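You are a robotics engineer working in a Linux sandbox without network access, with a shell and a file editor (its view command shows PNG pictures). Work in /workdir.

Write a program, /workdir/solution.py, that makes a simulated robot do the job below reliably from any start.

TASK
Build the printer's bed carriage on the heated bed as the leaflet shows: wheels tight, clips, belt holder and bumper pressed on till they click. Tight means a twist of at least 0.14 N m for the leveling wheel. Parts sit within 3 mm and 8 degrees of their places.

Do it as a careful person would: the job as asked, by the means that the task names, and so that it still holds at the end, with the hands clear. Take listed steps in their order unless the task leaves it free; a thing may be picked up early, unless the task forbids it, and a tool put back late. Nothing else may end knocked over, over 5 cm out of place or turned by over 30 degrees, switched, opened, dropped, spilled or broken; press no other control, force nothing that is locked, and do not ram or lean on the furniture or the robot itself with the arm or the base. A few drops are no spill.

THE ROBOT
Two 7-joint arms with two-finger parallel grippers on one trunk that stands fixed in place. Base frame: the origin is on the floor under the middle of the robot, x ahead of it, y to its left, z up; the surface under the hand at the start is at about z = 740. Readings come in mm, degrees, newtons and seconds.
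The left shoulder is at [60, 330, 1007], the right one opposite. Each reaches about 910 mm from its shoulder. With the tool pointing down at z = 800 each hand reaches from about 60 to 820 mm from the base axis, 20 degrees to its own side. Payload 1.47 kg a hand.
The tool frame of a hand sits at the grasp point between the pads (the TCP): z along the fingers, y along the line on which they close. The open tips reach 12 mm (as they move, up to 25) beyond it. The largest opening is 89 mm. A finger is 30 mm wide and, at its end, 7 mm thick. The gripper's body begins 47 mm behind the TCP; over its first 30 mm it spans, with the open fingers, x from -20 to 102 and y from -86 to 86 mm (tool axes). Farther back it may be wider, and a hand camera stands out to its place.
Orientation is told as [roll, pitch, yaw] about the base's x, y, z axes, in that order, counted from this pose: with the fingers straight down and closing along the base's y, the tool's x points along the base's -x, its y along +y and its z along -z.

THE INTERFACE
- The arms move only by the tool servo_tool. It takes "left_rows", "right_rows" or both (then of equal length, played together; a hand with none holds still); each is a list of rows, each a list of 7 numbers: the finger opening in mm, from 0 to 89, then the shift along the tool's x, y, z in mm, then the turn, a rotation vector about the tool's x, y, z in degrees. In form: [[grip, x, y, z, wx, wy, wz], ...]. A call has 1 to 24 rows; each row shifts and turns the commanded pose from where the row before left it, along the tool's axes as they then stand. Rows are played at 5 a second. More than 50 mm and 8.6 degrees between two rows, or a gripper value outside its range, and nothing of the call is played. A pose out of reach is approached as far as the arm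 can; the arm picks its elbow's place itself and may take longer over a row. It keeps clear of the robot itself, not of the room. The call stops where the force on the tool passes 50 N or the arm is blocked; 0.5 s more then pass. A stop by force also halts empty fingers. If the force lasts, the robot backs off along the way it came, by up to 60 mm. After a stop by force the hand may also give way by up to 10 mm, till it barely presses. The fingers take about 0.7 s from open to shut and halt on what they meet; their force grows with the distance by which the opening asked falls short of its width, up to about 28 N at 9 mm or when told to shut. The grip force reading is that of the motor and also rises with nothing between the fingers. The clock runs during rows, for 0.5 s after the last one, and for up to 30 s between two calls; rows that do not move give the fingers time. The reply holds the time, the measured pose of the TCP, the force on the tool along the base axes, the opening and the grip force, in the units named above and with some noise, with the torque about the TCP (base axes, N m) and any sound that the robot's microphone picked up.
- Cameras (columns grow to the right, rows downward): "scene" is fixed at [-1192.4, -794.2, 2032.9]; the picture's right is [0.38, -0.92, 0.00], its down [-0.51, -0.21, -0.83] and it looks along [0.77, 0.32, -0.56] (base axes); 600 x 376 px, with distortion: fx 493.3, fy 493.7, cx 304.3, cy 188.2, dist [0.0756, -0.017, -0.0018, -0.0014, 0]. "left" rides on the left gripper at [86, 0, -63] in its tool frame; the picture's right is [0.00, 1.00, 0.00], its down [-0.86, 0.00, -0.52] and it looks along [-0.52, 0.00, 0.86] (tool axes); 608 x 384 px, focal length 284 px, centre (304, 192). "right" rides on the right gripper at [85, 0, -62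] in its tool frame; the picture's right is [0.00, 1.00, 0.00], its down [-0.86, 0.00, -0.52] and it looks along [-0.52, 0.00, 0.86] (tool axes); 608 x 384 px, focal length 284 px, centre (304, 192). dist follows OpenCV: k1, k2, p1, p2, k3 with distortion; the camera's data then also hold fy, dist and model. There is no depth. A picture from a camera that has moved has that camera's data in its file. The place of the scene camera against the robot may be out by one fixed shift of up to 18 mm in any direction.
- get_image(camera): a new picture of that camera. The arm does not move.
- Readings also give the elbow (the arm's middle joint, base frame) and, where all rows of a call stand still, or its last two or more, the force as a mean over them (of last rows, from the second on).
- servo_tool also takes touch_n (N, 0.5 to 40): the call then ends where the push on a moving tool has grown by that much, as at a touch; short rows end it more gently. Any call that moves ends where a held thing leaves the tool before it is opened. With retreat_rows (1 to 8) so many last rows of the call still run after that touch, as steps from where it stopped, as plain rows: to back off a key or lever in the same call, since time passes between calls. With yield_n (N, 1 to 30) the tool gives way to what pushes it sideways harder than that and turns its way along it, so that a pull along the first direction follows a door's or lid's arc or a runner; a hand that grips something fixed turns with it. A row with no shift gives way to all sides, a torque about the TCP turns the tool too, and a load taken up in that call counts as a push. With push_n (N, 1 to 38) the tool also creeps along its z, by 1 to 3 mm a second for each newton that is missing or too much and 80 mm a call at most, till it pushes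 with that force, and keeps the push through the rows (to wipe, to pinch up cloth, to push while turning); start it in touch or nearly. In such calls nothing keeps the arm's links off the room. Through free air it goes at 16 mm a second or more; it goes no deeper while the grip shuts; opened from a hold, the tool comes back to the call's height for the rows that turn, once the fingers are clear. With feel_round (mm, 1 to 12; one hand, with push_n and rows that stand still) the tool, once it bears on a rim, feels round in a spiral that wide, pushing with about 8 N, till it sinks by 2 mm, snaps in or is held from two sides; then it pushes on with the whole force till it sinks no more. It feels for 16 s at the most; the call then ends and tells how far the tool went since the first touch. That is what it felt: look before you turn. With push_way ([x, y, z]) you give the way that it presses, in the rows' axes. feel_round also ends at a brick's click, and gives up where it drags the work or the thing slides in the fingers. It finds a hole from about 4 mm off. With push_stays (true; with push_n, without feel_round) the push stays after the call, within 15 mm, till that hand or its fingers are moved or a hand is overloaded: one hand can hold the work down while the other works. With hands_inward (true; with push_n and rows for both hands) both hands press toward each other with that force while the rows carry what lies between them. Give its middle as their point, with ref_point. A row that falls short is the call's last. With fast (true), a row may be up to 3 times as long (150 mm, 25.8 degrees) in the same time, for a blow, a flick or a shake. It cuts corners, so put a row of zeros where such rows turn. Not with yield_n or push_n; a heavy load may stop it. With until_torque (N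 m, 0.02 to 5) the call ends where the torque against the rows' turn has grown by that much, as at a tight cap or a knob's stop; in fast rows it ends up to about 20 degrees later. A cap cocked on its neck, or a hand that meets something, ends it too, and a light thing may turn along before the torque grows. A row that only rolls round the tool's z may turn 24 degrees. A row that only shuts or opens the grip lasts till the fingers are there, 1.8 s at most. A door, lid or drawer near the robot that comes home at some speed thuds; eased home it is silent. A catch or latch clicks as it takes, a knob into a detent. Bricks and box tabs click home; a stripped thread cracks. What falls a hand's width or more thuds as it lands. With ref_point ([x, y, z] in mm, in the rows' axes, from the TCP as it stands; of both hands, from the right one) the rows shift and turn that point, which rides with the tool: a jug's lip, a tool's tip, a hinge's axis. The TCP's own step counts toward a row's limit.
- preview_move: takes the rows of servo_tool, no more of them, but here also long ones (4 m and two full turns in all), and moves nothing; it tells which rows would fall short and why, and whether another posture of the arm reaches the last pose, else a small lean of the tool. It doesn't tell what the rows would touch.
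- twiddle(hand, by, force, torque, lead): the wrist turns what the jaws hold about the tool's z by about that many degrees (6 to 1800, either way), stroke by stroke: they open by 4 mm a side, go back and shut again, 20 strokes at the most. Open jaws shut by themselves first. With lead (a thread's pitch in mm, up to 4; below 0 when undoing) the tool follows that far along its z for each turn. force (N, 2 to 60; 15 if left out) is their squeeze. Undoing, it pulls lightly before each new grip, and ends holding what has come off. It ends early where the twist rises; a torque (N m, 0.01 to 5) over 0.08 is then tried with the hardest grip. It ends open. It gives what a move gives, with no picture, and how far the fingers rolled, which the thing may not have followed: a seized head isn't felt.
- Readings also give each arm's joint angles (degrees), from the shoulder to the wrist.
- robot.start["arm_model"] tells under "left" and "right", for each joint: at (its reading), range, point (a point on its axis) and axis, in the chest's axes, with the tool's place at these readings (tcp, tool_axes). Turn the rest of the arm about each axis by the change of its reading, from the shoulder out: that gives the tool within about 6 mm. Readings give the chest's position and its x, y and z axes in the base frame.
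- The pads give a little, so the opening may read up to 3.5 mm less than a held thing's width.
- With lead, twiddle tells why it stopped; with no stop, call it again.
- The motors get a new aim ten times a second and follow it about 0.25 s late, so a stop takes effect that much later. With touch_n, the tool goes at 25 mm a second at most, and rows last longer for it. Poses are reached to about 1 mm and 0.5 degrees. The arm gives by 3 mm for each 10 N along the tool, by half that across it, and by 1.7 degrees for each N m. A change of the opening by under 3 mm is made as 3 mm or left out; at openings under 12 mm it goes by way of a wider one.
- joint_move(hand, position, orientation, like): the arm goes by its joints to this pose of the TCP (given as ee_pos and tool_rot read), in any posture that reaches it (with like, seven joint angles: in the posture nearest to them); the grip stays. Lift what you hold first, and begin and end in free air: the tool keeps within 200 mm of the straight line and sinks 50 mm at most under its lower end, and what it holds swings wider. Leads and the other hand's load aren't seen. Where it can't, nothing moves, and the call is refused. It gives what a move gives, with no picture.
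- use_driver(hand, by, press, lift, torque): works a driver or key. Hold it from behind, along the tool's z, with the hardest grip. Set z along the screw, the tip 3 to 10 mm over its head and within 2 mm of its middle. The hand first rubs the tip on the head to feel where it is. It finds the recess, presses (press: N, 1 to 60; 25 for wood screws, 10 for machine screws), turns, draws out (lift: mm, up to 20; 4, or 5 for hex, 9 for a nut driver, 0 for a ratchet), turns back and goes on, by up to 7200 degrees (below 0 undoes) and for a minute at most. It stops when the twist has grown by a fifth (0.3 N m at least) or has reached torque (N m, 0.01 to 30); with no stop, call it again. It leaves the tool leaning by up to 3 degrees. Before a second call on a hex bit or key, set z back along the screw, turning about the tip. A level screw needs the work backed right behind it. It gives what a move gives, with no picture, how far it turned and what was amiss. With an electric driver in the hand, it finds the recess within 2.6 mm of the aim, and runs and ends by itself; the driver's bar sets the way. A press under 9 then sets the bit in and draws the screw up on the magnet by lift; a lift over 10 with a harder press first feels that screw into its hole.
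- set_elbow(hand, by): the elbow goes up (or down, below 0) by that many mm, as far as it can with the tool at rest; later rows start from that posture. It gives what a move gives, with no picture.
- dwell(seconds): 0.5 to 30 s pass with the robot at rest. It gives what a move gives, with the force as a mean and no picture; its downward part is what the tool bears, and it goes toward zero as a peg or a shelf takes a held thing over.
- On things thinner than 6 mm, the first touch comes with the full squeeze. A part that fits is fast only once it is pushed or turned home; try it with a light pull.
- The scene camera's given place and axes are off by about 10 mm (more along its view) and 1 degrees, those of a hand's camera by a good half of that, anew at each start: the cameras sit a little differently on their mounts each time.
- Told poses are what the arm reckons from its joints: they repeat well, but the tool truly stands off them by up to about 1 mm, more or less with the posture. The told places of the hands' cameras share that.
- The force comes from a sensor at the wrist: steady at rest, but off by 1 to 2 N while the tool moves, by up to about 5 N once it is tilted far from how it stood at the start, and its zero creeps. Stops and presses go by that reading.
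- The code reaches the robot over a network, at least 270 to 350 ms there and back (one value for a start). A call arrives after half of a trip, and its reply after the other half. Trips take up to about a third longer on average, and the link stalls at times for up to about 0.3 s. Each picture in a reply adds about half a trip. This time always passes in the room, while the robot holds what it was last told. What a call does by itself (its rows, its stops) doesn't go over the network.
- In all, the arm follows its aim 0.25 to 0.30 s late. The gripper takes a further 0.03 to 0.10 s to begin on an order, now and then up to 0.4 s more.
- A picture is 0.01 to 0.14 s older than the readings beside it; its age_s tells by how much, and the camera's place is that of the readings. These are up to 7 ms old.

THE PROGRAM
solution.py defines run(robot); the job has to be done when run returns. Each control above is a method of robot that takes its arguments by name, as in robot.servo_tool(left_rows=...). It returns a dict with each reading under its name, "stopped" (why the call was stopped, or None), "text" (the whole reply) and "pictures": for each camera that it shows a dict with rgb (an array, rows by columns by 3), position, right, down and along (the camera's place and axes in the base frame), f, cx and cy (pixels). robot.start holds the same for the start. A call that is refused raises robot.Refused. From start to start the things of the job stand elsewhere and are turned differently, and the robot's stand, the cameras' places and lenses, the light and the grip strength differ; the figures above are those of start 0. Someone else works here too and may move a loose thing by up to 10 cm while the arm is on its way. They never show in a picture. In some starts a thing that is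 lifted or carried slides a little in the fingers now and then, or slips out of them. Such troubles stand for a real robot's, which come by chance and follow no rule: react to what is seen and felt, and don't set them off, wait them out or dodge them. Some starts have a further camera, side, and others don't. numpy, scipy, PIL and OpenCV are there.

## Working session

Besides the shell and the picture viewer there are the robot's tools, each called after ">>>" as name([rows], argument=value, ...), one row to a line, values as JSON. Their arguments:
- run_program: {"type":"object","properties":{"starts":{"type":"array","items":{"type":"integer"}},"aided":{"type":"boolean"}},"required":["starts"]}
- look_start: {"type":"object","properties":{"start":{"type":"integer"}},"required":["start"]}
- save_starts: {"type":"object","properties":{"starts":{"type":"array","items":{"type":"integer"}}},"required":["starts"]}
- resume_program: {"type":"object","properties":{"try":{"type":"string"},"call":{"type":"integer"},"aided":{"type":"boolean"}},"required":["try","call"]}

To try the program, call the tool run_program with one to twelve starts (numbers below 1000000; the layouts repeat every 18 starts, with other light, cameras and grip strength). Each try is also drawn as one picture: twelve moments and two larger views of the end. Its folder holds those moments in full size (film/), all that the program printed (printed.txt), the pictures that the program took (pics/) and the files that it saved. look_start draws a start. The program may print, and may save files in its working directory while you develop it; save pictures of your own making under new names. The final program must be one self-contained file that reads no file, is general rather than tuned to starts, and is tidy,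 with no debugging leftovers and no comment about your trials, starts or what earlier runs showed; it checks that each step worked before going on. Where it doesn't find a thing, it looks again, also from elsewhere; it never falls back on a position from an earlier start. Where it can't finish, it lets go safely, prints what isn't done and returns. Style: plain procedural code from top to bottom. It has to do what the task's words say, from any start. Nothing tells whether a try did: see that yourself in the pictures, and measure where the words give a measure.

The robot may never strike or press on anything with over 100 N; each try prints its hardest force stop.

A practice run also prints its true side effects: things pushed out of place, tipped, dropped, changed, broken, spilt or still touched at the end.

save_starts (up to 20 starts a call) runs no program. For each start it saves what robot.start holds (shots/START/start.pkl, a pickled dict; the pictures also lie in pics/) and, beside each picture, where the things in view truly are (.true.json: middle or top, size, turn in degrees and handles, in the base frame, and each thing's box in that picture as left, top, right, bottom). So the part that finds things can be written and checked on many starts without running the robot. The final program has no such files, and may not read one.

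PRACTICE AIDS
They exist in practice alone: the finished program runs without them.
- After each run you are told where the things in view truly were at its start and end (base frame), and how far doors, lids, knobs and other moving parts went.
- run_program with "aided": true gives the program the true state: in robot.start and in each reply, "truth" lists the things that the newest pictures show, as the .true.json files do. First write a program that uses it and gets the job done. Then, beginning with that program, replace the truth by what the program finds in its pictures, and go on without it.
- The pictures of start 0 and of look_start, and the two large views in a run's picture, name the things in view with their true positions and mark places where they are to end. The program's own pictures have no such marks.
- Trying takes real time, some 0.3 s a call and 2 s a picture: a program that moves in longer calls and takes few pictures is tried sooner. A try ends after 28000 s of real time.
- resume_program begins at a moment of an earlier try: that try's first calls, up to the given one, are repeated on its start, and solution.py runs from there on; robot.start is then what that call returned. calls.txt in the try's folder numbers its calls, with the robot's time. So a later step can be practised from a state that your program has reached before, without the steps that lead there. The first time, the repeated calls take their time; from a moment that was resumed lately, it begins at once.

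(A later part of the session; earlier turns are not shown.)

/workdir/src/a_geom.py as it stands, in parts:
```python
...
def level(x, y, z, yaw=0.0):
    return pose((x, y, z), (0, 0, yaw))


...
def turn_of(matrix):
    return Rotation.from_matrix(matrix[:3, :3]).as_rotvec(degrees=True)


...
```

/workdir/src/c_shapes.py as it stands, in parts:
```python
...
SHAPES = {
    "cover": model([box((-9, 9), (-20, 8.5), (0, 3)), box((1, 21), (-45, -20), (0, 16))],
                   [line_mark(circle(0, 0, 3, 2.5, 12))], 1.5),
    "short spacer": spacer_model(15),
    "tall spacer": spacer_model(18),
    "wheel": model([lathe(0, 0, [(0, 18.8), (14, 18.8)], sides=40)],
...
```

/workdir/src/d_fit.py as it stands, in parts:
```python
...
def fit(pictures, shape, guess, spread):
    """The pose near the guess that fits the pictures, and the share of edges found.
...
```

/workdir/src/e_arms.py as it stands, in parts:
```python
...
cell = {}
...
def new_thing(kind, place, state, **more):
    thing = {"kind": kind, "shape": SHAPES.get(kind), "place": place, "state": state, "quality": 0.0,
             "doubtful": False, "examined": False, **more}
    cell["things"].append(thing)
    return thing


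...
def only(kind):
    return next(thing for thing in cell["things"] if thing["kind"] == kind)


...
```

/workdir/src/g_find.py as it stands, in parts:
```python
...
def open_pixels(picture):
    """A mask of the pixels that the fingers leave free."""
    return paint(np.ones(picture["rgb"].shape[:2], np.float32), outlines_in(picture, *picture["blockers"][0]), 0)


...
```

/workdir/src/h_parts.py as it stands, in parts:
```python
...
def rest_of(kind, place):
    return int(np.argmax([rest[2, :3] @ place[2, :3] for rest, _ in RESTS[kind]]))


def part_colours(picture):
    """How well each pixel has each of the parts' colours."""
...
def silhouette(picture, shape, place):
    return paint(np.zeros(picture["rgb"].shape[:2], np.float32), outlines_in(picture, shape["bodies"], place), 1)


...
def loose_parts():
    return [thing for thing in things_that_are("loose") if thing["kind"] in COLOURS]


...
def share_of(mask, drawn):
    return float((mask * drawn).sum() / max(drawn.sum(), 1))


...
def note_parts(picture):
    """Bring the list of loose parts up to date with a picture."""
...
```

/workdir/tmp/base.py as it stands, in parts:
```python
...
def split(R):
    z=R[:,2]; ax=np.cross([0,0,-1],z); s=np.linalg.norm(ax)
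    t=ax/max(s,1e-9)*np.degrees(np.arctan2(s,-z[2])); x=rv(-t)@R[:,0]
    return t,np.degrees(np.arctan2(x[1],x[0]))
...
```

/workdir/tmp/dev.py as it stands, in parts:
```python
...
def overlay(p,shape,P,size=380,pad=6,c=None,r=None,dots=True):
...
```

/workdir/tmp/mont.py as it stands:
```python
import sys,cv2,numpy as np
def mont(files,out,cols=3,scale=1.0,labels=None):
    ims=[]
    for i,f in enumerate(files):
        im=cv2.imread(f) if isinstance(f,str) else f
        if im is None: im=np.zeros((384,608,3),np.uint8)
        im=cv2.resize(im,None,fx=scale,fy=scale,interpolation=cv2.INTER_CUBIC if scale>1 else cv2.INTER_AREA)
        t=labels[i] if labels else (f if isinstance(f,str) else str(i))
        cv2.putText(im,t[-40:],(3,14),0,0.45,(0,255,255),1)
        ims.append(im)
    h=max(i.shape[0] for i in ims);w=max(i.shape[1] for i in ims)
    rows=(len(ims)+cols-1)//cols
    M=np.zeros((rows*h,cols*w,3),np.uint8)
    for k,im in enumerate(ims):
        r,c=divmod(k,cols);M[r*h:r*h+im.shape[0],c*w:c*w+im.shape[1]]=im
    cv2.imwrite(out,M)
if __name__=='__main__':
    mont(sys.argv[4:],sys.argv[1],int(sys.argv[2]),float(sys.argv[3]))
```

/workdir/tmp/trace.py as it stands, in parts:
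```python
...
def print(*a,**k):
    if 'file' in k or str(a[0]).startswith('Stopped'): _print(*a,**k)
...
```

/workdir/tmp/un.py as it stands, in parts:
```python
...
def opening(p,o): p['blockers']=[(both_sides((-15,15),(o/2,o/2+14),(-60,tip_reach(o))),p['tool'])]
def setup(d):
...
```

>>> run_program(starts=[114,125,126,127,128,129,130,131,132,133,134,135])

```text
start 114: the program ran to its end; ended at 1657 s after 760 calls; force stops 0; side effects: none; picture: runs/042_start114/film.png
truly, at the start (base frame, mm): terminal cover middle [375.0, 216.0, 748.0], turned 99.0 degrees; short spacer middle [548.0, -274.0, 747.0], turned -148.0 degrees; tall spacer middle [622.0, -93.0, 749.0], turned 177.0 degrees; tall spacer middle [477.0, -229.0, 749.0], turned 55.0 degrees; tall spacer middle [397.0, -5.0, 749.0], turned -115.0 degrees; carriage plate middle [604.0, 437.0, 770.0], turned -68.0 degrees; linear bearing middle [393.0, -143.0, 747.0], turned -94.0 degrees; linear bearing middle [447.0, -273.0, 747.0], turned 103.0 degrees; linear bearing middle [658.0, -154.0, 747.0], turned 104.0 degrees; leveling wheel middle [363.0, 57.0, 747.0], turned 86.0 degrees; leveling wheel middle [625.0, -26.0, 747.0], turned -176.0 degrees; leveling wheel middle [547.0, -83.0, 747.0], turned 120.0 degrees; leveling wheel middle [756.0, -297.0, 747.0], turned -106.0 degrees; bearing clip middle [434.0, -228.0, 748.0], turned -4.0 degrees; bearing clip middle [600.0, -281.0, 748.0], turned -109.0 degrees; bearing clip middle [653.0, -211.0, 748.0], turned -161.0 degrees
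truly, at the end (base frame, mm): terminal cover middle [634.0, 216.0, 757.0], turned -90.0 degrees; short spacer middle [628.0, 234.0, 759.0], turned -27.0 degrees; tall spacer middle [627.0, 64.0, 758.0], turned 176.0 degrees; tall spacer middle [458.0, 234.0, 758.0], turned 70.0 degrees; tall spacer middle [457.0, 64.0, 758.0], turned -98.0 degrees; carriage plate middle [542.0, 149.0, 773.0], turned -90.0 degrees; linear bearing middle [576.0, 191.0, 780.0], turned -90.0 degrees; linear bearing middle [508.0, 192.0, 780.0], turned -90.0 degrees; linear bearing middle [542.0, 108.0, 781.0], turned 90.0 degrees; leveling wheel middle [457.0, 64.0, 778.0], turned 102.0 degrees; leveling wheel middle [627.0, 234.0, 778.0], turned -159.0 degrees; leveling wheel middle [627.0, 64.0, 778.0], turned 136.0 degrees; leveling wheel middle [457.0, 234.0, 778.0], turned -45.0 degrees; bearing clip middle [508.0, 191.0, 782.0], turned 90.0 degrees; bearing clip middle [576.0, 191.0, 782.0], turned -90.0 degrees; bearing clip middle [542.0, 107.0, 782.0], turned -89.0 degrees

start 125: the program ran to its end; ended at 1633 s after 797 calls; force stops 0; side effects: none; picture: runs/042_start125/film.png
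truly, at the start (base frame, mm): terminal cover middle [405.0, -105.0, 748.0], turned -150.0 degrees; short spacer middle [689.0, -244.0, 747.0], turned -56.0 degrees; tall spacer middle [575.0, -245.0, 749.0], turned -88.0 degrees; tall spacer middle [393.0, -245.0, 749.0], turned 91.0 degrees; tall spacer middle [738.0, -457.0, 749.0], turned -98.0 degrees; carriage plate middle [621.0, 233.0, 770.0], turned -96.0 degrees; linear bearing middle [432.0, -396.0, 747.0], turned -33.0 degrees; linear bearing middle [693.0, -304.0, 747.0], turned 96.0 degrees; linear bearing middle [737.0, -98.0, 747.0], turned 78.0 degrees; leveling wheel middle [768.0, -27.0, 747.0], turned -54.0 degrees; leveling wheel middle [775.0, -227.0, 747.0], turned -79.0 degrees; leveling wheel middle [516.0, -510.0, 747.0], turned 67.0 degrees; leveling wheel middle [667.0, -453.0, 747.0], turned -91.0 degrees; bearing clip middle [411.0, 97.0, 748.0], turned 167.0 degrees; bearing clip middle [433.0, -298.0, 748.0], turned -15.0 degrees; bearing clip middle [421.0, -188.0, 748.0], turned -158.0 degrees
truly, at the end (base frame, mm): terminal cover middle [683.0, 16.0, 757.0], turned -90.0 degrees; short spacer middle [677.0, 34.0, 759.0], turned 4.0 degrees; tall spacer middle [678.0, -136.0, 758.0], turned -88.0 degrees; tall spacer middle [508.0, 34.0, 758.0], turned -34.0 degrees; carriage plate middle [593.0, -52.0, 773.0], turned -90.0 degrees; linear bearing middle [594.0, -93.0, 780.0], turned 90.0 degrees; linear bearing middle [628.0, -8.0, 781.0], turned -90.0 degrees; linear bearing middle [560.0, -8.0, 780.0], turned 90.0 degrees; leveling wheel middle [508.0, 34.0, 778.0], turned -36.0 degrees; leveling wheel middle [678.0, 34.0, 778.0], turned -33.0 degrees; leveling wheel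 middle [508.0, -136.0, 778.0], turned 111.0 degrees; leveling wheel middle [678.0, -136.0, 778.0], turned -93.0 degrees; bearing clip middle [593.0, -94.0, 782.0], turned 90.0 degrees; bearing clip middle [627.0, -10.0, 782.0], turned -90.0 degrees; bearing clip middle [559.0, -10.0, 782.0], turned -90.0 degrees; belt holder middle [593.0, -52.0, 782.0], turned 90.0 degrees
the right hand was stopped on its way: trying again
the right hand was stopped on its way: trying again
the holder is not where it was: trying again

start 126: the program ran to its end; ended at 1546 s after 734 calls; force stops 0; side effects: none; picture: runs/042_start126/film.png
truly, at the start (base frame, mm): terminal cover middle [263.0, -34.0, 748.0], turned -152.0 degrees; short spacer middle [501.0, -194.0, 747.0], turned -107.0 degrees; tall spacer middle [427.0, -281.0, 749.0], turned -71.0 degrees; tall spacer middle [644.0, -305.0, 749.0], turned 82.0 degrees; tall spacer middle [308.0, -241.0, 749.0], turned -38.0 degrees; carriage plate middle [410.0, 240.0, 770.0], turned -92.0 degrees; linear bearing middle [285.0, -374.0, 747.0], turned 37.0 degrees; linear bearing middle [275.0, -180.0, 747.0], turned -79.0 degrees; linear bearing middle [584.0, -239.0, 747.0], turned -135.0 degrees; leveling wheel middle [539.0, -310.0, 747.0], turned 106.0 degrees; leveling wheel middle [392.0, -393.0, 747.0], turned 126.0 degrees; leveling wheel middle [527.0, -381.0, 747.0], turned 21.0 degrees; leveling wheel middle [405.0, -501.0, 747.0], turned -169.0 degrees; bearing clip middle [270.0, 158.0, 748.0], turned -13.0 degrees; bearing clip middle [279.0, -108.0, 748.0], turned 129.0 degrees; bearing clip middle [519.0, -257.0, 748.0], turned -179.0 degrees
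truly, at the end (base frame, mm): terminal cover middle [534.0, 68.0, 757.0], turned -90.0 degrees; short spacer middle [527.0, 86.0, 759.0], turned -32.0 degrees; tall spacer middle [358.0, 86.0, 758.0], turned 141.0 degrees; tall spacer middle [357.0, -86.0, 758.0], turned -6.0 degrees; carriage plate middle [442.0, -1.0, 773.0], turned -90.0 degrees; linear bearing middle [408.0, 43.0, 781.0], turned 90.0 degrees; linear bearing middle [442.0, -42.0, 780.0], turned -90.0 degrees; linear bearing middle [476.0, 40.0, 781.0], turned -90.0 degrees; leveling wheel middle [527.0, 85.0, 778.0], turned -179.0 degrees; leveling wheel middle [357.0, -85.0, 778.0], turned -175.0 degrees; leveling wheel middle [527.0, -85.0, 778.0], turned 48.0 degrees; leveling wheel middle [357.0, 85.0, 778.0], turned -78.0 degrees; bearing clip middle [442.0, -43.0, 782.0], turned -90.0 degrees; bearing clip middle [408.0, 42.0, 782.0], turned 90.0 degrees; bearing clip middle [476.0, 41.0, 782.0], turned 90.0 degrees; belt holder middle [442.0, -1.0, 782.0], turned -90.0 degrees

start 127: the program ran to its end; ended at 1737 s after 809 calls; force stops 0; side effects: none; picture: runs/042_start127/film.png
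truly, at the start (base frame, mm): terminal cover middle [344.0, -149.0, 748.0], turned -96.0 degrees; short spacer middle [485.0, -263.0, 747.0], turned -151.0 degrees; tall spacer middle [673.0, -203.0, 749.0], turned -178.0 degrees; tall spacer middle [467.0, -302.0, 749.0], turned -14.0 degrees; tall spacer middle [540.0, -277.0, 749.0], turned -144.0 degrees; carriage plate middle [567.0, 226.0, 770.0], turned -92.0 degrees; linear bearing middle [357.0, -329.0, 747.0], turned 46.0 degrees; linear bearing middle [713.0, -360.0, 747.0], turned -109.0 degrees; linear bearing middle [554.0, -328.0, 747.0], turned -23.0 degrees; leveling wheel middle [577.0, -560.0, 747.0], turned -148.0 degrees; leveling wheel middle [437.0, -442.0, 747.0], turned -40.0 degrees; leveling wheel middle [598.0, -454.0, 747.0], turned 27.0 degrees; leveling wheel middle [327.0, -459.0, 747.0], turned 11.0 degrees; bearing clip middle [331.0, -212.0, 748.0], turned -75.0 degrees; bearing clip middle [602.0, -240.0, 748.0], turned -150.0 degrees; bearing clip middle [338.0, -281.0, 748.0], turned -151.0 degrees
truly, at the end (base frame, mm): terminal cover middle [584.0, 17.0, 757.0], turned -90.0 degrees; short spacer middle [578.0, 35.0, 759.0], turned -74.0 degrees; tall spacer middle [578.0, -136.0, 758.0], turned -172.0 degrees; tall spacer middle [408.0, -136.0, 758.0], turned 20.0 degrees; tall spacer middle [408.0, 34.0, 758.0], turned -101.0 degrees; carriage plate middle [493.0, -51.0, 773.0], turned -90.0 degrees; linear bearing middle [493.0, -92.0, 780.0], turned 90.0 degrees; linear bearing middle [459.0, -8.0, 780.0], turned -90.0 degrees; linear bearing middle [527.0, -8.0, 780.0], turned 90.0 degrees; leveling wheel middle [408.0, 34.0, 778.0], turned -71.0 degrees;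 leveling wheel middle [578.0, -136.0, 778.0], turned 26.0 degrees; leveling wheel middle [578.0, 34.0, 778.0], turned 74.0 degrees; leveling wheel middle [408.0, -136.0, 778.0], turned 15.0 degrees; bearing clip middle [459.0, -8.0, 782.0], turned -90.0 degrees; bearing clip middle [493.0, -93.0, 782.0], turned -90.0 degrees; bearing clip middle [527.0, -9.0, 782.0], turned -90.0 degrees
the right hand was stopped on its way: trying again
the clip does not go in: trying again

start 128: the program ran to its end; ended at 1554 s after 747 calls; force stops 0; side effects: none; picture: runs/042_start128/film.png
truly, at the start (base frame, mm): terminal cover middle [428.0, 174.0, 748.0], turned -157.0 degrees; short spacer middle [433.0, -181.0, 747.0], turned -42.0 degrees; tall spacer middle [727.0, -226.0, 749.0], turned 102.0 degrees; tall spacer middle [679.0, -238.0, 749.0], turned 18.0 degrees; tall spacer middle [800.0, -430.0, 749.0], turned -149.0 degrees; carriage plate middle [658.0, 246.0, 770.0], turned -107.0 degrees; linear bearing middle [768.0, -124.0, 747.0], turned 63.0 degrees; linear bearing middle [650.0, -360.0, 747.0], turned -67.0 degrees; linear bearing middle [581.0, -372.0, 747.0], turned -160.0 degrees; leveling wheel middle [385.0, -171.0, 747.0], turned -89.0 degrees; leveling wheel middle [703.0, -501.0, 747.0], turned 141.0 degrees; leveling wheel middle [642.0, -421.0, 747.0], turned 122.0 degrees; leveling wheel middle [789.0, -231.0, 747.0], turned 136.0 degrees; bearing clip middle [432.0, -451.0, 748.0], turned 117.0 degrees; bearing clip middle [431.0, -258.0, 748.0], turned -54.0 degrees; bearing clip middle [526.0, -523.0, 748.0], turned 12.0 degrees
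truly, at the end (base frame, mm): terminal cover middle [684.0, 17.0, 757.0], turned -90.0 degrees; short spacer middle [678.0, 35.0, 759.0], turned 16.0 degrees; tall spacer middle [508.0, -136.0, 758.0], turned 120.0 degrees; tall spacer middle [508.0, 34.0, 758.0], turned -104.0 degrees; carriage plate middle [593.0, -52.0, 773.0], turned -90.0 degrees; linear bearing middle [559.0, -10.0, 780.0], turned 89.0 degrees; linear bearing middle [593.0, -95.0, 781.0], turned 90.0 degrees; linear bearing middle [627.0, -9.0, 781.0], turned -90.0 degrees; leveling wheel middle [678.0, 34.0, 778.0], turned -59.0 degrees; leveling wheel middle [508.0, -136.0, 778.0], turned -174.0 degrees; leveling wheel middle [678.0, -136.0, 778.0], turned 153.0 degrees; leveling wheel middle [508.0, 34.0, 778.0], turned 168.0 degrees; bearing clip middle [627.0, -10.0, 782.0], turned 90.0 degrees; bearing clip middle [559.0, -10.0, 782.0], turned -90.0 degrees; bearing clip middle [593.0, -94.0, 782.0], turned 90.0 degrees; belt holder middle [593.0, -52.0, 782.0], turned 89.0 degrees
the tall spacer is not where it was: trying again

start 129: the program ran to its end; ended at 1897 s after 882 calls; force stops 0; side effects: none; picture: runs/042_start129/film.png
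truly, at the start (base frame, mm): terminal cover middle [533.0, 405.0, 748.0], turned -12.0 degrees; short spacer middle [762.0, -407.0, 747.0], turned 150.0 degrees; tall spacer middle [444.0, 52.0, 749.0], turned -143.0 degrees; tall spacer middle [808.0, -366.0, 749.0], turned 98.0 degrees; tall spacer middle [702.0, -89.0, 749.0], turned -14.0 degrees; carriage plate middle [696.0, 352.0, 770.0], turned -105.0 degrees; linear bearing middle [430.0, 177.0, 747.0], turned -49.0 degrees; linear bearing middle [773.0, -83.0, 747.0], turned 49.0 degrees; linear bearing middle [463.0, 120.0, 747.0], turned -86.0 degrees; leveling wheel middle [445.0, -236.0, 747.0], turned 53.0 degrees; leveling wheel middle [647.0, -106.0, 747.0], turned 110.0 degrees; leveling wheel middle [648.0, -184.0, 747.0], turned 39.0 degrees; leveling wheel middle [688.0, -259.0, 747.0], turned -53.0 degrees; bearing clip middle [476.0, -70.0, 748.0], turned -43.0 degrees; bearing clip middle [745.0, -133.0, 748.0], turned -57.0 degrees; bearing clip middle [543.0, -371.0, 748.0], turned 135.0 degrees
truly, at the end (base frame, mm): terminal cover middle [733.0, 166.0, 757.0], turned -90.0 degrees; short spacer middle [727.0, 184.0, 759.0], turned 150.0 degrees; tall spacer middle [557.0, 14.0, 758.0], turned -144.0 degrees; tall spacer middle [557.0, 184.0, 758.0], turned 144.0 degrees; carriage plate middle [641.0, 99.0, 773.0], turned -90.0 degrees; linear bearing middle [642.0, 56.0, 781.0], turned -90.0 degrees; linear bearing middle [607.0, 141.0, 780.0], turned 90.0 degrees; linear bearing middle [675.0, 142.0, 780.0], turned -90.0 degrees; leveling wheel middle [557.0, 14.0, 778.0], turned 68.0 degrees; leveling wheel middle [727.0, 184.0, 778.0], turned 122.0 degrees; leveling wheel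 middle [727.0, 14.0, 778.0], turned 54.0 degrees; leveling wheel middle [557.0, 184.0, 778.0], turned -4.0 degrees; bearing clip middle [675.0, 141.0, 782.0], turned 90.0 degrees; bearing clip middle [641.0, 57.0, 782.0], turned -90.0 degrees; bearing clip middle [607.0, 141.0, 782.0], turned 90.0 degrees; belt holder middle [641.0, 99.0, 782.0], turned 90.0 degrees
the holder does not go in: trying again
the left hand was stopped on its way: trying again

start 130: the program ran to its end; ended at 1561 s after 739 calls; force stops 0; side effects: none; picture: runs/042_start130/film.png
truly, at the start (base frame, mm): terminal cover middle [384.0, 299.0, 748.0], turned -115.0 degrees; short spacer middle [402.0, -331.0, 747.0], turned -23.0 degrees; tall spacer middle [474.0, -233.0, 749.0], turned -97.0 degrees; tall spacer middle [572.0, -119.0, 749.0], turned -141.0 degrees; tall spacer middle [301.0, 23.0, 749.0], turned 97.0 degrees; carriage plate middle [533.0, 343.0, 770.0], turned -88.0 degrees; linear bearing middle [550.0, -196.0, 747.0], turned 79.0 degrees; linear bearing middle [484.0, -96.0, 747.0], turned 52.0 degrees; linear bearing middle [627.0, -184.0, 747.0], turned -123.0 degrees; leveling wheel middle [633.0, -101.0, 747.0], turned -89.0 degrees; leveling wheel middle [491.0, -172.0, 747.0], turned 129.0 degrees; leveling wheel middle [475.0, -315.0, 747.0], turned 22.0 degrees; leveling wheel middle [336.0, -238.0, 747.0], turned 142.0 degrees; bearing clip middle [317.0, 271.0, 748.0], turned -19.0 degrees; bearing clip middle [328.0, -63.0, 748.0], turned -121.0 degrees; bearing clip middle [304.0, 134.0, 748.0], turned -13.0 degrees
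truly, at the end (base frame, mm): terminal cover middle [584.0, 166.0, 757.0], turned -90.0 degrees; short spacer middle [577.0, 184.0, 759.0], turned 63.0 degrees; tall spacer middle [408.0, 184.0, 758.0], turned -88.0 degrees; tall spacer middle [578.0, 14.0, 758.0], turned -126.0 degrees; tall spacer middle [408.0, 14.0, 758.0], turned 98.0 degrees; carriage plate middle [492.0, 99.0, 773.0], turned -90.0 degrees; linear bearing middle [458.0, 143.0, 780.0], turned 90.0 degrees; linear bearing middle [527.0, 142.0, 781.0], turned 90.0 degrees; linear bearing middle [493.0, 58.0, 781.0], turned -90.0 degrees; leveling wheel middle [577.0, 14.0, 778.0], turned -88.0 degrees; leveling wheel middle [577.0, 184.0, 778.0], turned 160.0 degrees; leveling wheel middle [407.0, 184.0, 778.0], turned 77.0 degrees; leveling wheel middle [407.0, 14.0, 778.0], turned 172.0 degrees; bearing clip middle [458.0, 142.0, 782.0], turned 90.0 degrees; bearing clip middle [526.0, 141.0, 782.0], turned -90.0 degrees; bearing clip middle [492.0, 57.0, 782.0], turned 90.0 degrees
the cover is not where it was: trying again

start 131: the program ran to its end; ended at 1584 s after 748 calls; force stops 0; side effects: none; picture: runs/042_start131/film.png
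truly, at the start (base frame, mm): terminal cover middle [306.0, 411.0, 748.0], turned -39.0 degrees; short spacer middle [617.0, -231.0, 747.0], turned -125.0 degrees; tall spacer middle [284.0, -284.0, 749.0], turned -116.0 degrees; tall spacer middle [409.0, -121.0, 749.0], turned -174.0 degrees; tall spacer middle [294.0, -74.0, 749.0], turned -125.0 degrees; carriage plate middle [474.0, 394.0, 770.0], turned -72.0 degrees; linear bearing middle [485.0, -256.0, 747.0], turned -31.0 degrees; linear bearing middle [579.0, -124.0, 747.0], turned -94.0 degrees; linear bearing middle [532.0, -141.0, 747.0], turned -128.0 degrees; leveling wheel middle [475.0, -108.0, 747.0], turned -126.0 degrees; leveling wheel middle [608.0, -1.0, 747.0], turned -172.0 degrees; leveling wheel middle [324.0, -351.0, 747.0], turned 89.0 degrees; leveling wheel middle [451.0, -419.0, 747.0], turned -130.0 degrees; bearing clip middle [521.0, -196.0, 748.0], turned -117.0 degrees; bearing clip middle [288.0, -131.0, 748.0], turned -66.0 degrees; bearing clip middle [261.0, -198.0, 748.0], turned -93.0 degrees
truly, at the end (base frame, mm): terminal cover middle [534.0, 166.0, 757.0], turned -90.0 degrees; short spacer middle [528.0, 185.0, 759.0], turned -65.0 degrees; tall spacer middle [358.0, 185.0, 758.0], turned -86.0 degrees; tall spacer middle [358.0, 15.0, 758.0], turned -124.0 degrees; carriage plate middle [443.0, 99.0, 773.0], turned -90.0 degrees; linear bearing middle [443.0, 58.0, 781.0], turned 90.0 degrees; linear bearing middle [409.0, 140.0, 781.0], turned -90.0 degrees; linear bearing middle [478.0, 141.0, 781.0], turned -90.0 degrees; leveling wheel middle [528.0, 185.0, 778.0], turned -96.0 degrees; leveling wheel middle [528.0, 15.0, 778.0], turned -164.0 degrees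; leveling wheel middle [358.0, 185.0, 778.0], turned 151.0 degrees; leveling wheel middle [358.0, 15.0, 778.0], turned -70.0 degrees; bearing clip middle [477.0, 141.0, 782.0], turned -90.0 degrees; bearing clip middle [443.0, 57.0, 782.0], turned -90.0 degrees; bearing clip middle [409.0, 141.0, 782.0], turned -90.0 degrees; belt holder middle [443.0, 99.0, 782.0], turned 90.0 degrees

start 132: the program ran to its end; ended at 1646 s after 744 calls; force stops 0; side effects: none; picture: runs/042_start132/film.png
truly, at the start (base frame, mm): terminal cover middle [375.0, 216.0, 748.0], turned 99.0 degrees; short spacer middle [548.0, -274.0, 747.0], turned -148.0 degrees; tall spacer middle [622.0, -93.0, 749.0], turned 177.0 degrees; tall spacer middle [477.0, -229.0, 749.0], turned 55.0 degrees; tall spacer middle [397.0, -5.0, 749.0], turned -115.0 degrees; carriage plate middle [604.0, 437.0, 770.0], turned -68.0 degrees; linear bearing middle [393.0, -143.0, 747.0], turned -94.0 degrees; linear bearing middle [447.0, -273.0, 747.0], turned 103.0 degrees; linear bearing middle [658.0, -154.0, 747.0], turned 104.0 degrees; leveling wheel middle [363.0, 57.0, 747.0], turned 86.0 degrees; leveling wheel middle [625.0, -26.0, 747.0], turned -176.0 degrees; leveling wheel middle [547.0, -83.0, 747.0], turned 120.0 degrees; leveling wheel middle [756.0, -297.0, 747.0], turned -106.0 degrees; bearing clip middle [434.0, -228.0, 748.0], turned -4.0 degrees; bearing clip middle [600.0, -281.0, 748.0], turned -109.0 degrees; bearing clip middle [653.0, -211.0, 748.0], turned -161.0 degrees
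truly, at the end (base frame, mm): terminal cover middle [634.0, 217.0, 757.0], turned -90.0 degrees; short spacer middle [628.0, 234.0, 759.0], turned -32.0 degrees; tall spacer middle [458.0, 234.0, 758.0], turned 70.0 degrees; tall spacer middle [457.0, 64.0, 758.0], turned -101.0 degrees; carriage plate middle [542.0, 148.0, 773.0], turned -90.0 degrees; linear bearing middle [577.0, 191.0, 781.0], turned -90.0 degrees; linear bearing middle [509.0, 191.0, 781.0], turned -90.0 degrees; linear bearing middle [543.0, 107.0, 780.0], turned 90.0 degrees; leveling wheel middle [457.0, 64.0, 778.0], turned 101.0 degrees; leveling wheel middle [627.0, 234.0, 778.0], turned -160.0 degrees; leveling wheel middle [627.0, 64.0, 778.0], turned 134.0 degrees; leveling wheel middle [457.0, 234.0, 778.0], turned -59.0 degrees; bearing clip middle [508.0, 190.0, 782.0], turned 90.0 degrees; bearing clip middle [576.0, 190.0, 782.0], turned -90.0 degrees; bearing clip middle [542.0, 106.0, 782.0], turned -90.0 degrees; belt holder middle [542.0, 148.0, 782.0], turned -90.0 degrees

start 133: the program ran to its end; ended at 1520 s after 714 calls; force stops 0; side effects: none; picture: runs/042_start133/film.png
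truly, at the start (base frame, mm): terminal cover middle [257.0, 321.0, 748.0], turned -41.0 degrees; short spacer middle [250.0, 56.0, 747.0], turned -83.0 degrees; tall spacer middle [441.0, -270.0, 749.0], turned 133.0 degrees; tall spacer middle [262.0, -186.0, 749.0], turned -131.0 degrees; tall spacer middle [608.0, -118.0, 749.0], turned -155.0 degrees; carriage plate middle [505.0, 307.0, 770.0], turned -96.0 degrees; linear bearing middle [254.0, -322.0, 747.0], turned 80.0 degrees; linear bearing middle [294.0, -13.0, 747.0], turned 171.0 degrees; linear bearing middle [664.0, -268.0, 747.0], turned 144.0 degrees; leveling wheel middle [424.0, -120.0, 747.0], turned 42.0 degrees; leveling wheel middle [591.0, -291.0, 747.0], turned -22.0 degrees; leveling wheel middle [579.0, -188.0, 747.0], turned 97.0 degrees; leveling wheel middle [516.0, -318.0, 747.0], turned 19.0 degrees; bearing clip middle [546.0, -131.0, 748.0], turned -51.0 degrees; bearing clip middle [466.0, -188.0, 748.0], turned -159.0 degrees; bearing clip middle [292.0, -235.0, 748.0], turned 2.0 degrees
truly, at the end (base frame, mm): terminal cover middle [534.0, 116.0, 757.0], turned -90.0 degrees; short spacer middle [528.0, 134.0, 759.0], turned -97.0 degrees; tall spacer middle [358.0, -36.0, 758.0], turned 162.0 degrees; tall spacer middle [358.0, 134.0, 758.0], turned -103.0 degrees; tall spacer middle [528.0, -36.0, 758.0], turned -156.0 degrees; carriage plate middle [443.0, 48.0, 773.0], turned -90.0 degrees; linear bearing middle [409.0, 91.0, 781.0], turned 90.0 degrees; linear bearing middle [477.0, 91.0, 780.0], turned -90.0 degrees; linear bearing middle [443.0, 7.0, 781.0], turned -90.0 degrees; leveling wheel middle [528.0, 134.0, 778.0], turned 58.0 degrees; leveling wheel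 middle [358.0, 134.0, 778.0], turned 41.0 degrees; leveling wheel middle [528.0, -36.0, 778.0], turned 98.0 degrees; leveling wheel middle [358.0, -36.0, 778.0], turned 62.0 degrees; bearing clip middle [478.0, 90.0, 782.0], turned -90.0 degrees; bearing clip middle [443.0, 6.0, 782.0], turned -90.0 degrees; bearing clip middle [410.0, 90.0, 782.0], turned -90.0 degrees

start 134: the program ran to its end; ended at 1865 s after 870 calls; force stops 0; side effects: none; picture: runs/042_start134/film.png
truly, at the start (base frame, mm): terminal cover middle [427.0, -181.0, 748.0], turned 155.0 degrees; short spacer middle [617.0, -232.0, 747.0], turned 119.0 degrees; tall spacer middle [477.0, -428.0, 749.0], turned -93.0 degrees; tall spacer middle [392.0, -236.0, 749.0], turned -104.0 degrees; tall spacer middle [757.0, -91.0, 749.0], turned 130.0 degrees; carriage plate middle [661.0, 202.0, 770.0], turned -86.0 degrees; linear bearing middle [388.0, 2.0, 747.0], turned -14.0 degrees; linear bearing middle [605.0, -292.0, 747.0], turned -100.0 degrees; linear bearing middle [713.0, -425.0, 747.0], turned -1.0 degrees; leveling wheel middle [772.0, -168.0, 747.0], turned 115.0 degrees; leveling wheel middle [595.0, -543.0, 747.0], turned -107.0 degrees; leveling wheel middle [426.0, -334.0, 747.0], turned 89.0 degrees; leveling wheel middle [649.0, -466.0, 747.0], turned 75.0 degrees; bearing clip middle [545.0, -443.0, 748.0], turned -57.0 degrees; bearing clip middle [750.0, -321.0, 748.0], turned 26.0 degrees; bearing clip middle [411.0, -105.0, 748.0], turned 8.0 degrees
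truly, at the end (base frame, mm): terminal cover middle [684.0, 17.0, 757.0], turned -90.0 degrees; short spacer middle [678.0, 35.0, 759.0], turned 179.0 degrees; tall spacer middle [508.0, 35.0, 758.0], turned 3.0 degrees; tall spacer middle [507.0, -136.0, 758.0], turned -89.0 degrees; tall spacer middle [678.0, -135.0, 758.0], turned 129.0 degrees; carriage plate middle [592.0, -50.0, 773.0], turned -90.0 degrees; linear bearing middle [627.0, -7.0, 781.0], turned 90.0 degrees; linear bearing middle [592.0, -93.0, 780.0], turned -90.0 degrees; linear bearing middle [559.0, -7.0, 780.0], turned 90.0 degrees; leveling wheel middle [677.0, 35.0, 778.0], turned 105.0 degrees; leveling wheel middle [507.0, 35.0, 778.0], turned -77.0 degrees; leveling wheel middle [677.0, -135.0, 778.0], turned 104.0 degrees; leveling wheel middle [507.0, -135.0, 778.0], turned 120.0 degrees; bearing clip middle [627.0, -8.0, 782.0], turned -90.0 degrees; bearing clip middle [559.0, -8.0, 782.0], turned -90.0 degrees; bearing clip middle [592.0, -92.0, 782.0], turned -90.0 degrees
the right hand was stopped on its way: trying again
the right hand was stopped on its way: trying again
the clip does not go in: trying again

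start 135: the program ran to its end; ended at 1750 s after 837 calls; force stops 0; side effects: none; picture: runs/042_start135/film.png
truly, at the start (base frame, mm): terminal cover middle [529.0, 616.0, 748.0], turned -63.0 degrees; short spacer middle [656.0, -61.0, 747.0], turned 53.0 degrees; tall spacer middle [515.0, -41.0, 749.0], turned 88.0 degrees; tall spacer middle [814.0, -1.0, 749.0], turned 29.0 degrees; tall spacer middle [482.0, 112.0, 749.0], turned -136.0 degrees; carriage plate middle [660.0, 410.0, 770.0], turned -97.0 degrees; linear bearing middle [484.0, 236.0, 747.0], turned -9.0 degrees; linear bearing middle [638.0, -140.0, 747.0], turned -84.0 degrees; linear bearing middle [667.0, -19.0, 747.0], turned 69.0 degrees; leveling wheel middle [770.0, -168.0, 747.0], turned 152.0 degrees; leveling wheel middle [792.0, 87.0, 747.0], turned -74.0 degrees; leveling wheel middle [521.0, -309.0, 747.0], turned -73.0 degrees; leveling wheel middle [720.0, -340.0, 747.0], turned -89.0 degrees; bearing clip middle [455.0, -239.0, 748.0], turned -42.0 degrees; bearing clip middle [458.0, -3.0, 748.0], turned 72.0 degrees; bearing clip middle [837.0, -300.0, 748.0], turned -132.0 degrees
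truly, at the end (base frame, mm): terminal cover middle [734.0, 217.0, 757.0], turned -90.0 degrees; short spacer middle [728.0, 235.0, 759.0], turned 144.0 degrees; tall spacer middle [558.0, 64.0, 758.0], turned 88.0 degrees; tall spacer middle [558.0, 234.0, 758.0], turned 45.0 degrees; carriage plate middle [644.0, 150.0, 773.0], turned -90.0 degrees; linear bearing middle [677.0, 193.0, 781.0], turned -90.0 degrees; linear bearing middle [610.0, 192.0, 781.0], turned -90.0 degrees; linear bearing middle [644.0, 109.0, 780.0], turned 90.0 degrees; leveling wheel middle [728.0, 64.0, 778.0], turned 167.0 degrees; leveling wheel middle [728.0, 234.0, 778.0], turned -88.0 degrees; leveling wheel middle [558.0, 64.0, 778.0], turned -28.0 degrees; leveling wheel middle [558.0, 234.0, 778.0], turned -43.0 degrees; bearing clip middle [644.0, 108.0, 782.0], turned 90.0 degrees; bearing clip middle [678.0, 192.0, 782.0], turned 90.0 degrees; bearing clip middle [610.0, 192.0, 782.0], turned -90.0 degrees; belt holder middle [644.0, 150.0, 782.0], turned 90.0 degrees
the left hand was stopped on its way: trying again
```

```bash
cd /workdir/tmp && cat > z8.py <<'E'
from dev import *
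ims=[];lab=[]
for d in sorted(glob.glob('/workdir/runs/042_start*')):
    f=max(glob.glob(d+'/pics/*.png'),key=lambda f:int(f.split('/')[-1].split('_')[0]));ims.append(cv2.imread(f));lab.append(d[-3:])
mont(ims,'a.png',4,0.75,lab)
E
python3 z8.py; md5sum ../solution.py ../runs/042_start135/solution.py; head -3 ../runs/042_start134/calls.txt; awk '{print NF}' ../runs/042_start134/calls.txt | sort | uniq -c
```

```text
ee8cdc314f91430a82a6cd54a5986648  ../solution.py
ee8cdc314f91430a82a6cd54a5986648  ../runs/042_start135/solution.py
1 4.0 s servo_tool
2 9.2 s joint_move
3 12.1 s servo_tool
    870 4
```

View /workdir/tmp/a.png

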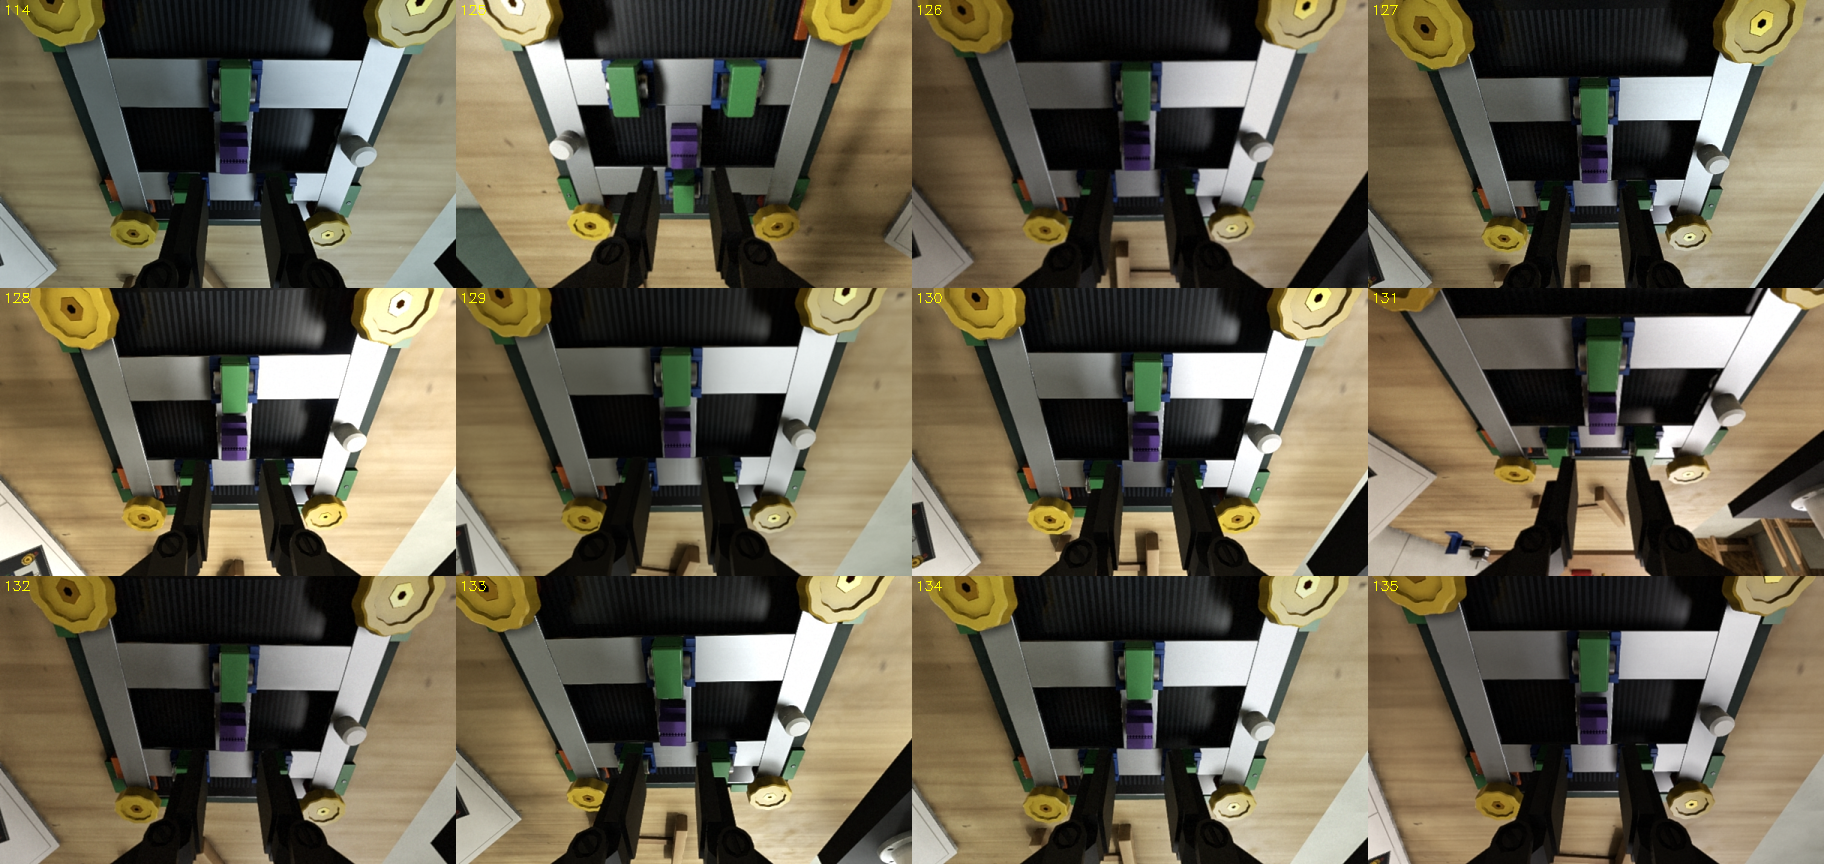

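```bash
cd /workdir/tmp && cat > z9.py <<'E'
from dev import *
ims=[];lab=[]
for s in (125,127,129,134,135):
    F=sorted(glob.glob('/workdir/runs/042_start%d/pics/*.png'%s),key=lambda f:int(f.split('/')[-1].split('_')[0]))[3:]
    I=[cv2.imread(f) for f in F]
    wide=[np.median(im[330:370,240:260].max(2))>45 and np.median(im[330:370,350:370].max(2))>45 and np.median(im[350:380,85:115].max(2))<45 and np.median(im[350:380,495:525].max(2))<45 for im in I]
    first=wide.index(False,18) if False in wide[18:] else 0;last=-9
    for k in range(24,len(F)):
        if wide[k]:
            if k-last>3:
                for j in (k-1,k): ims.append(I[j]);lab.append('%d/%s'%(s,F[j].split('/')[-1][:5]))
            last=k
print(lab);mont(ims,'a.png',4,0.7,lab)
E
python3 z9.py
```

```text
['125/314_r', '125/326_r', '125/484_r', '125/497_r', '125/597_r', '125/607_r', '125/809_l', '125/818_r', '127/120_r', '127/123_r', '127/630_r', '127/648_r', '129/845_l', '129/862_l', '134/157_r', '134/168_r', '134/628_r', '134/639_r', '134/823_r', '134/827_r', '135/662_l', '135/678_r']
```

View /workdir/tmp/a.png

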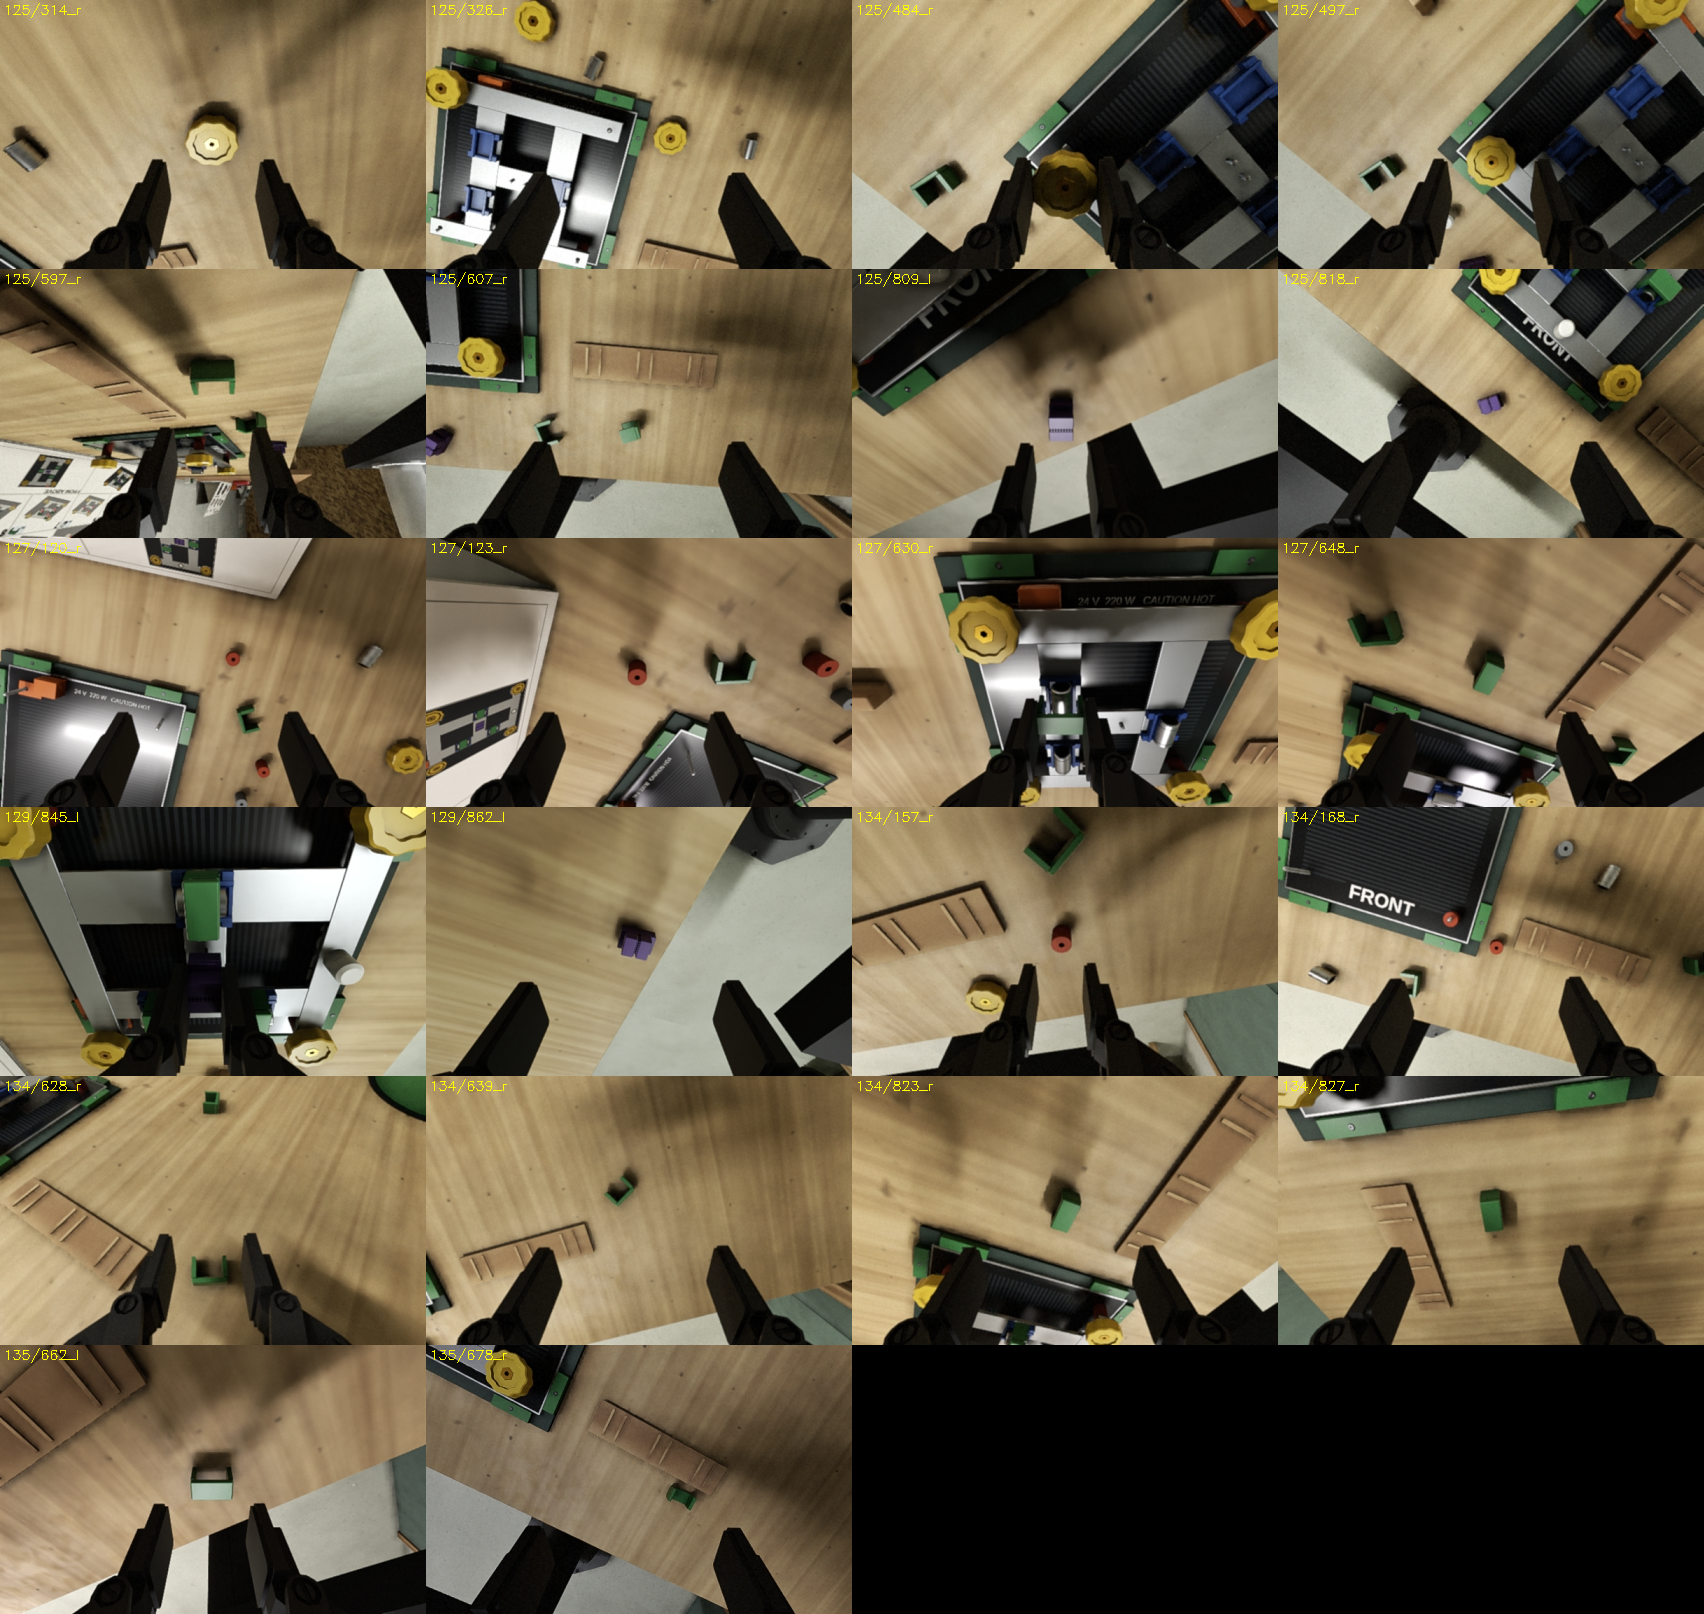

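```bash
cd /workdir/tmp && cat > z10.py <<'E'
from un import *
P=setup('042_start125');new_thing('plate',only('bed')['place']@level(0,0,18),'fitted')
K=[k for k in sorted(P) if k>=809];print(K)
p=P[818];cell['things']=cell['things'][:3];note_parts(p);t=[t for t in loose_parts() if t['kind']=='holder'][0];print(t['place'][:3,3],turn_of(t['place']))
ims=[]
for k in K[:6]:
    p=P[k];opening(p,31 if k==809 else 89)
    place,share=fit([p],SHAPES['holder'],t['place'],(3,3,0.1,0,0,5));drawn=silhouette(p,SHAPES['holder'],place)*open_pixels(p);c=part_colours(p)
    print(k,place[:3,3]-t['place'][:3,3],'share %.2f colour %.2f'%(share,share_of(c['purple'],drawn)));ims.append(overlay(p,SHAPES['holder'],place,240,12))
cell['things']=cell['things'][:2]
for k in sorted(P)[2:24]:
    note_parts(P[k])
    for o in loose_parts():
        if o['kind']=='holder' and o['quality']!=t.get('q'): t['q']=o['quality'];print('survey',k,o['place'][:3,3],turn_of(o['place']),rest_of('holder',o['place']),round(o['quality'],2))
mont(ims,'a.png',6,1.0)
E
python3 z10.py
```

```text
[809, 818, 820, 824, 826, 828, 835, 846]
[395.48 -48.65 739.99] [ 0.    0.   59.68]
809 [ 0.99  2.   -0.  ] share 0.44 colour 0.06
818 [-0.01 -0.03 -0.01] share 0.71 colour 0.74
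820 [-0.24  0.52 -0.  ] share 0.69 colour 0.14
824 [ 0.55 -0.36 -0.02] share 0.71 colour 0.79
826 [ 0.73 -0.25 -0.  ] share 0.59 colour 0.71
828 [ 0.89 -0.26 -0.02] share 0.79 colour 0.91
survey 31 [393.8  -48.52 739.96] [ 0.    0.   62.32] 0 0.79
survey 37 [394.68 -48.82 739.99] [-0.   -0.   58.91] 0 1.0
survey 68 [397.07 -48.59 739.99] [-0.    0.   59.67] 0 1.04
```

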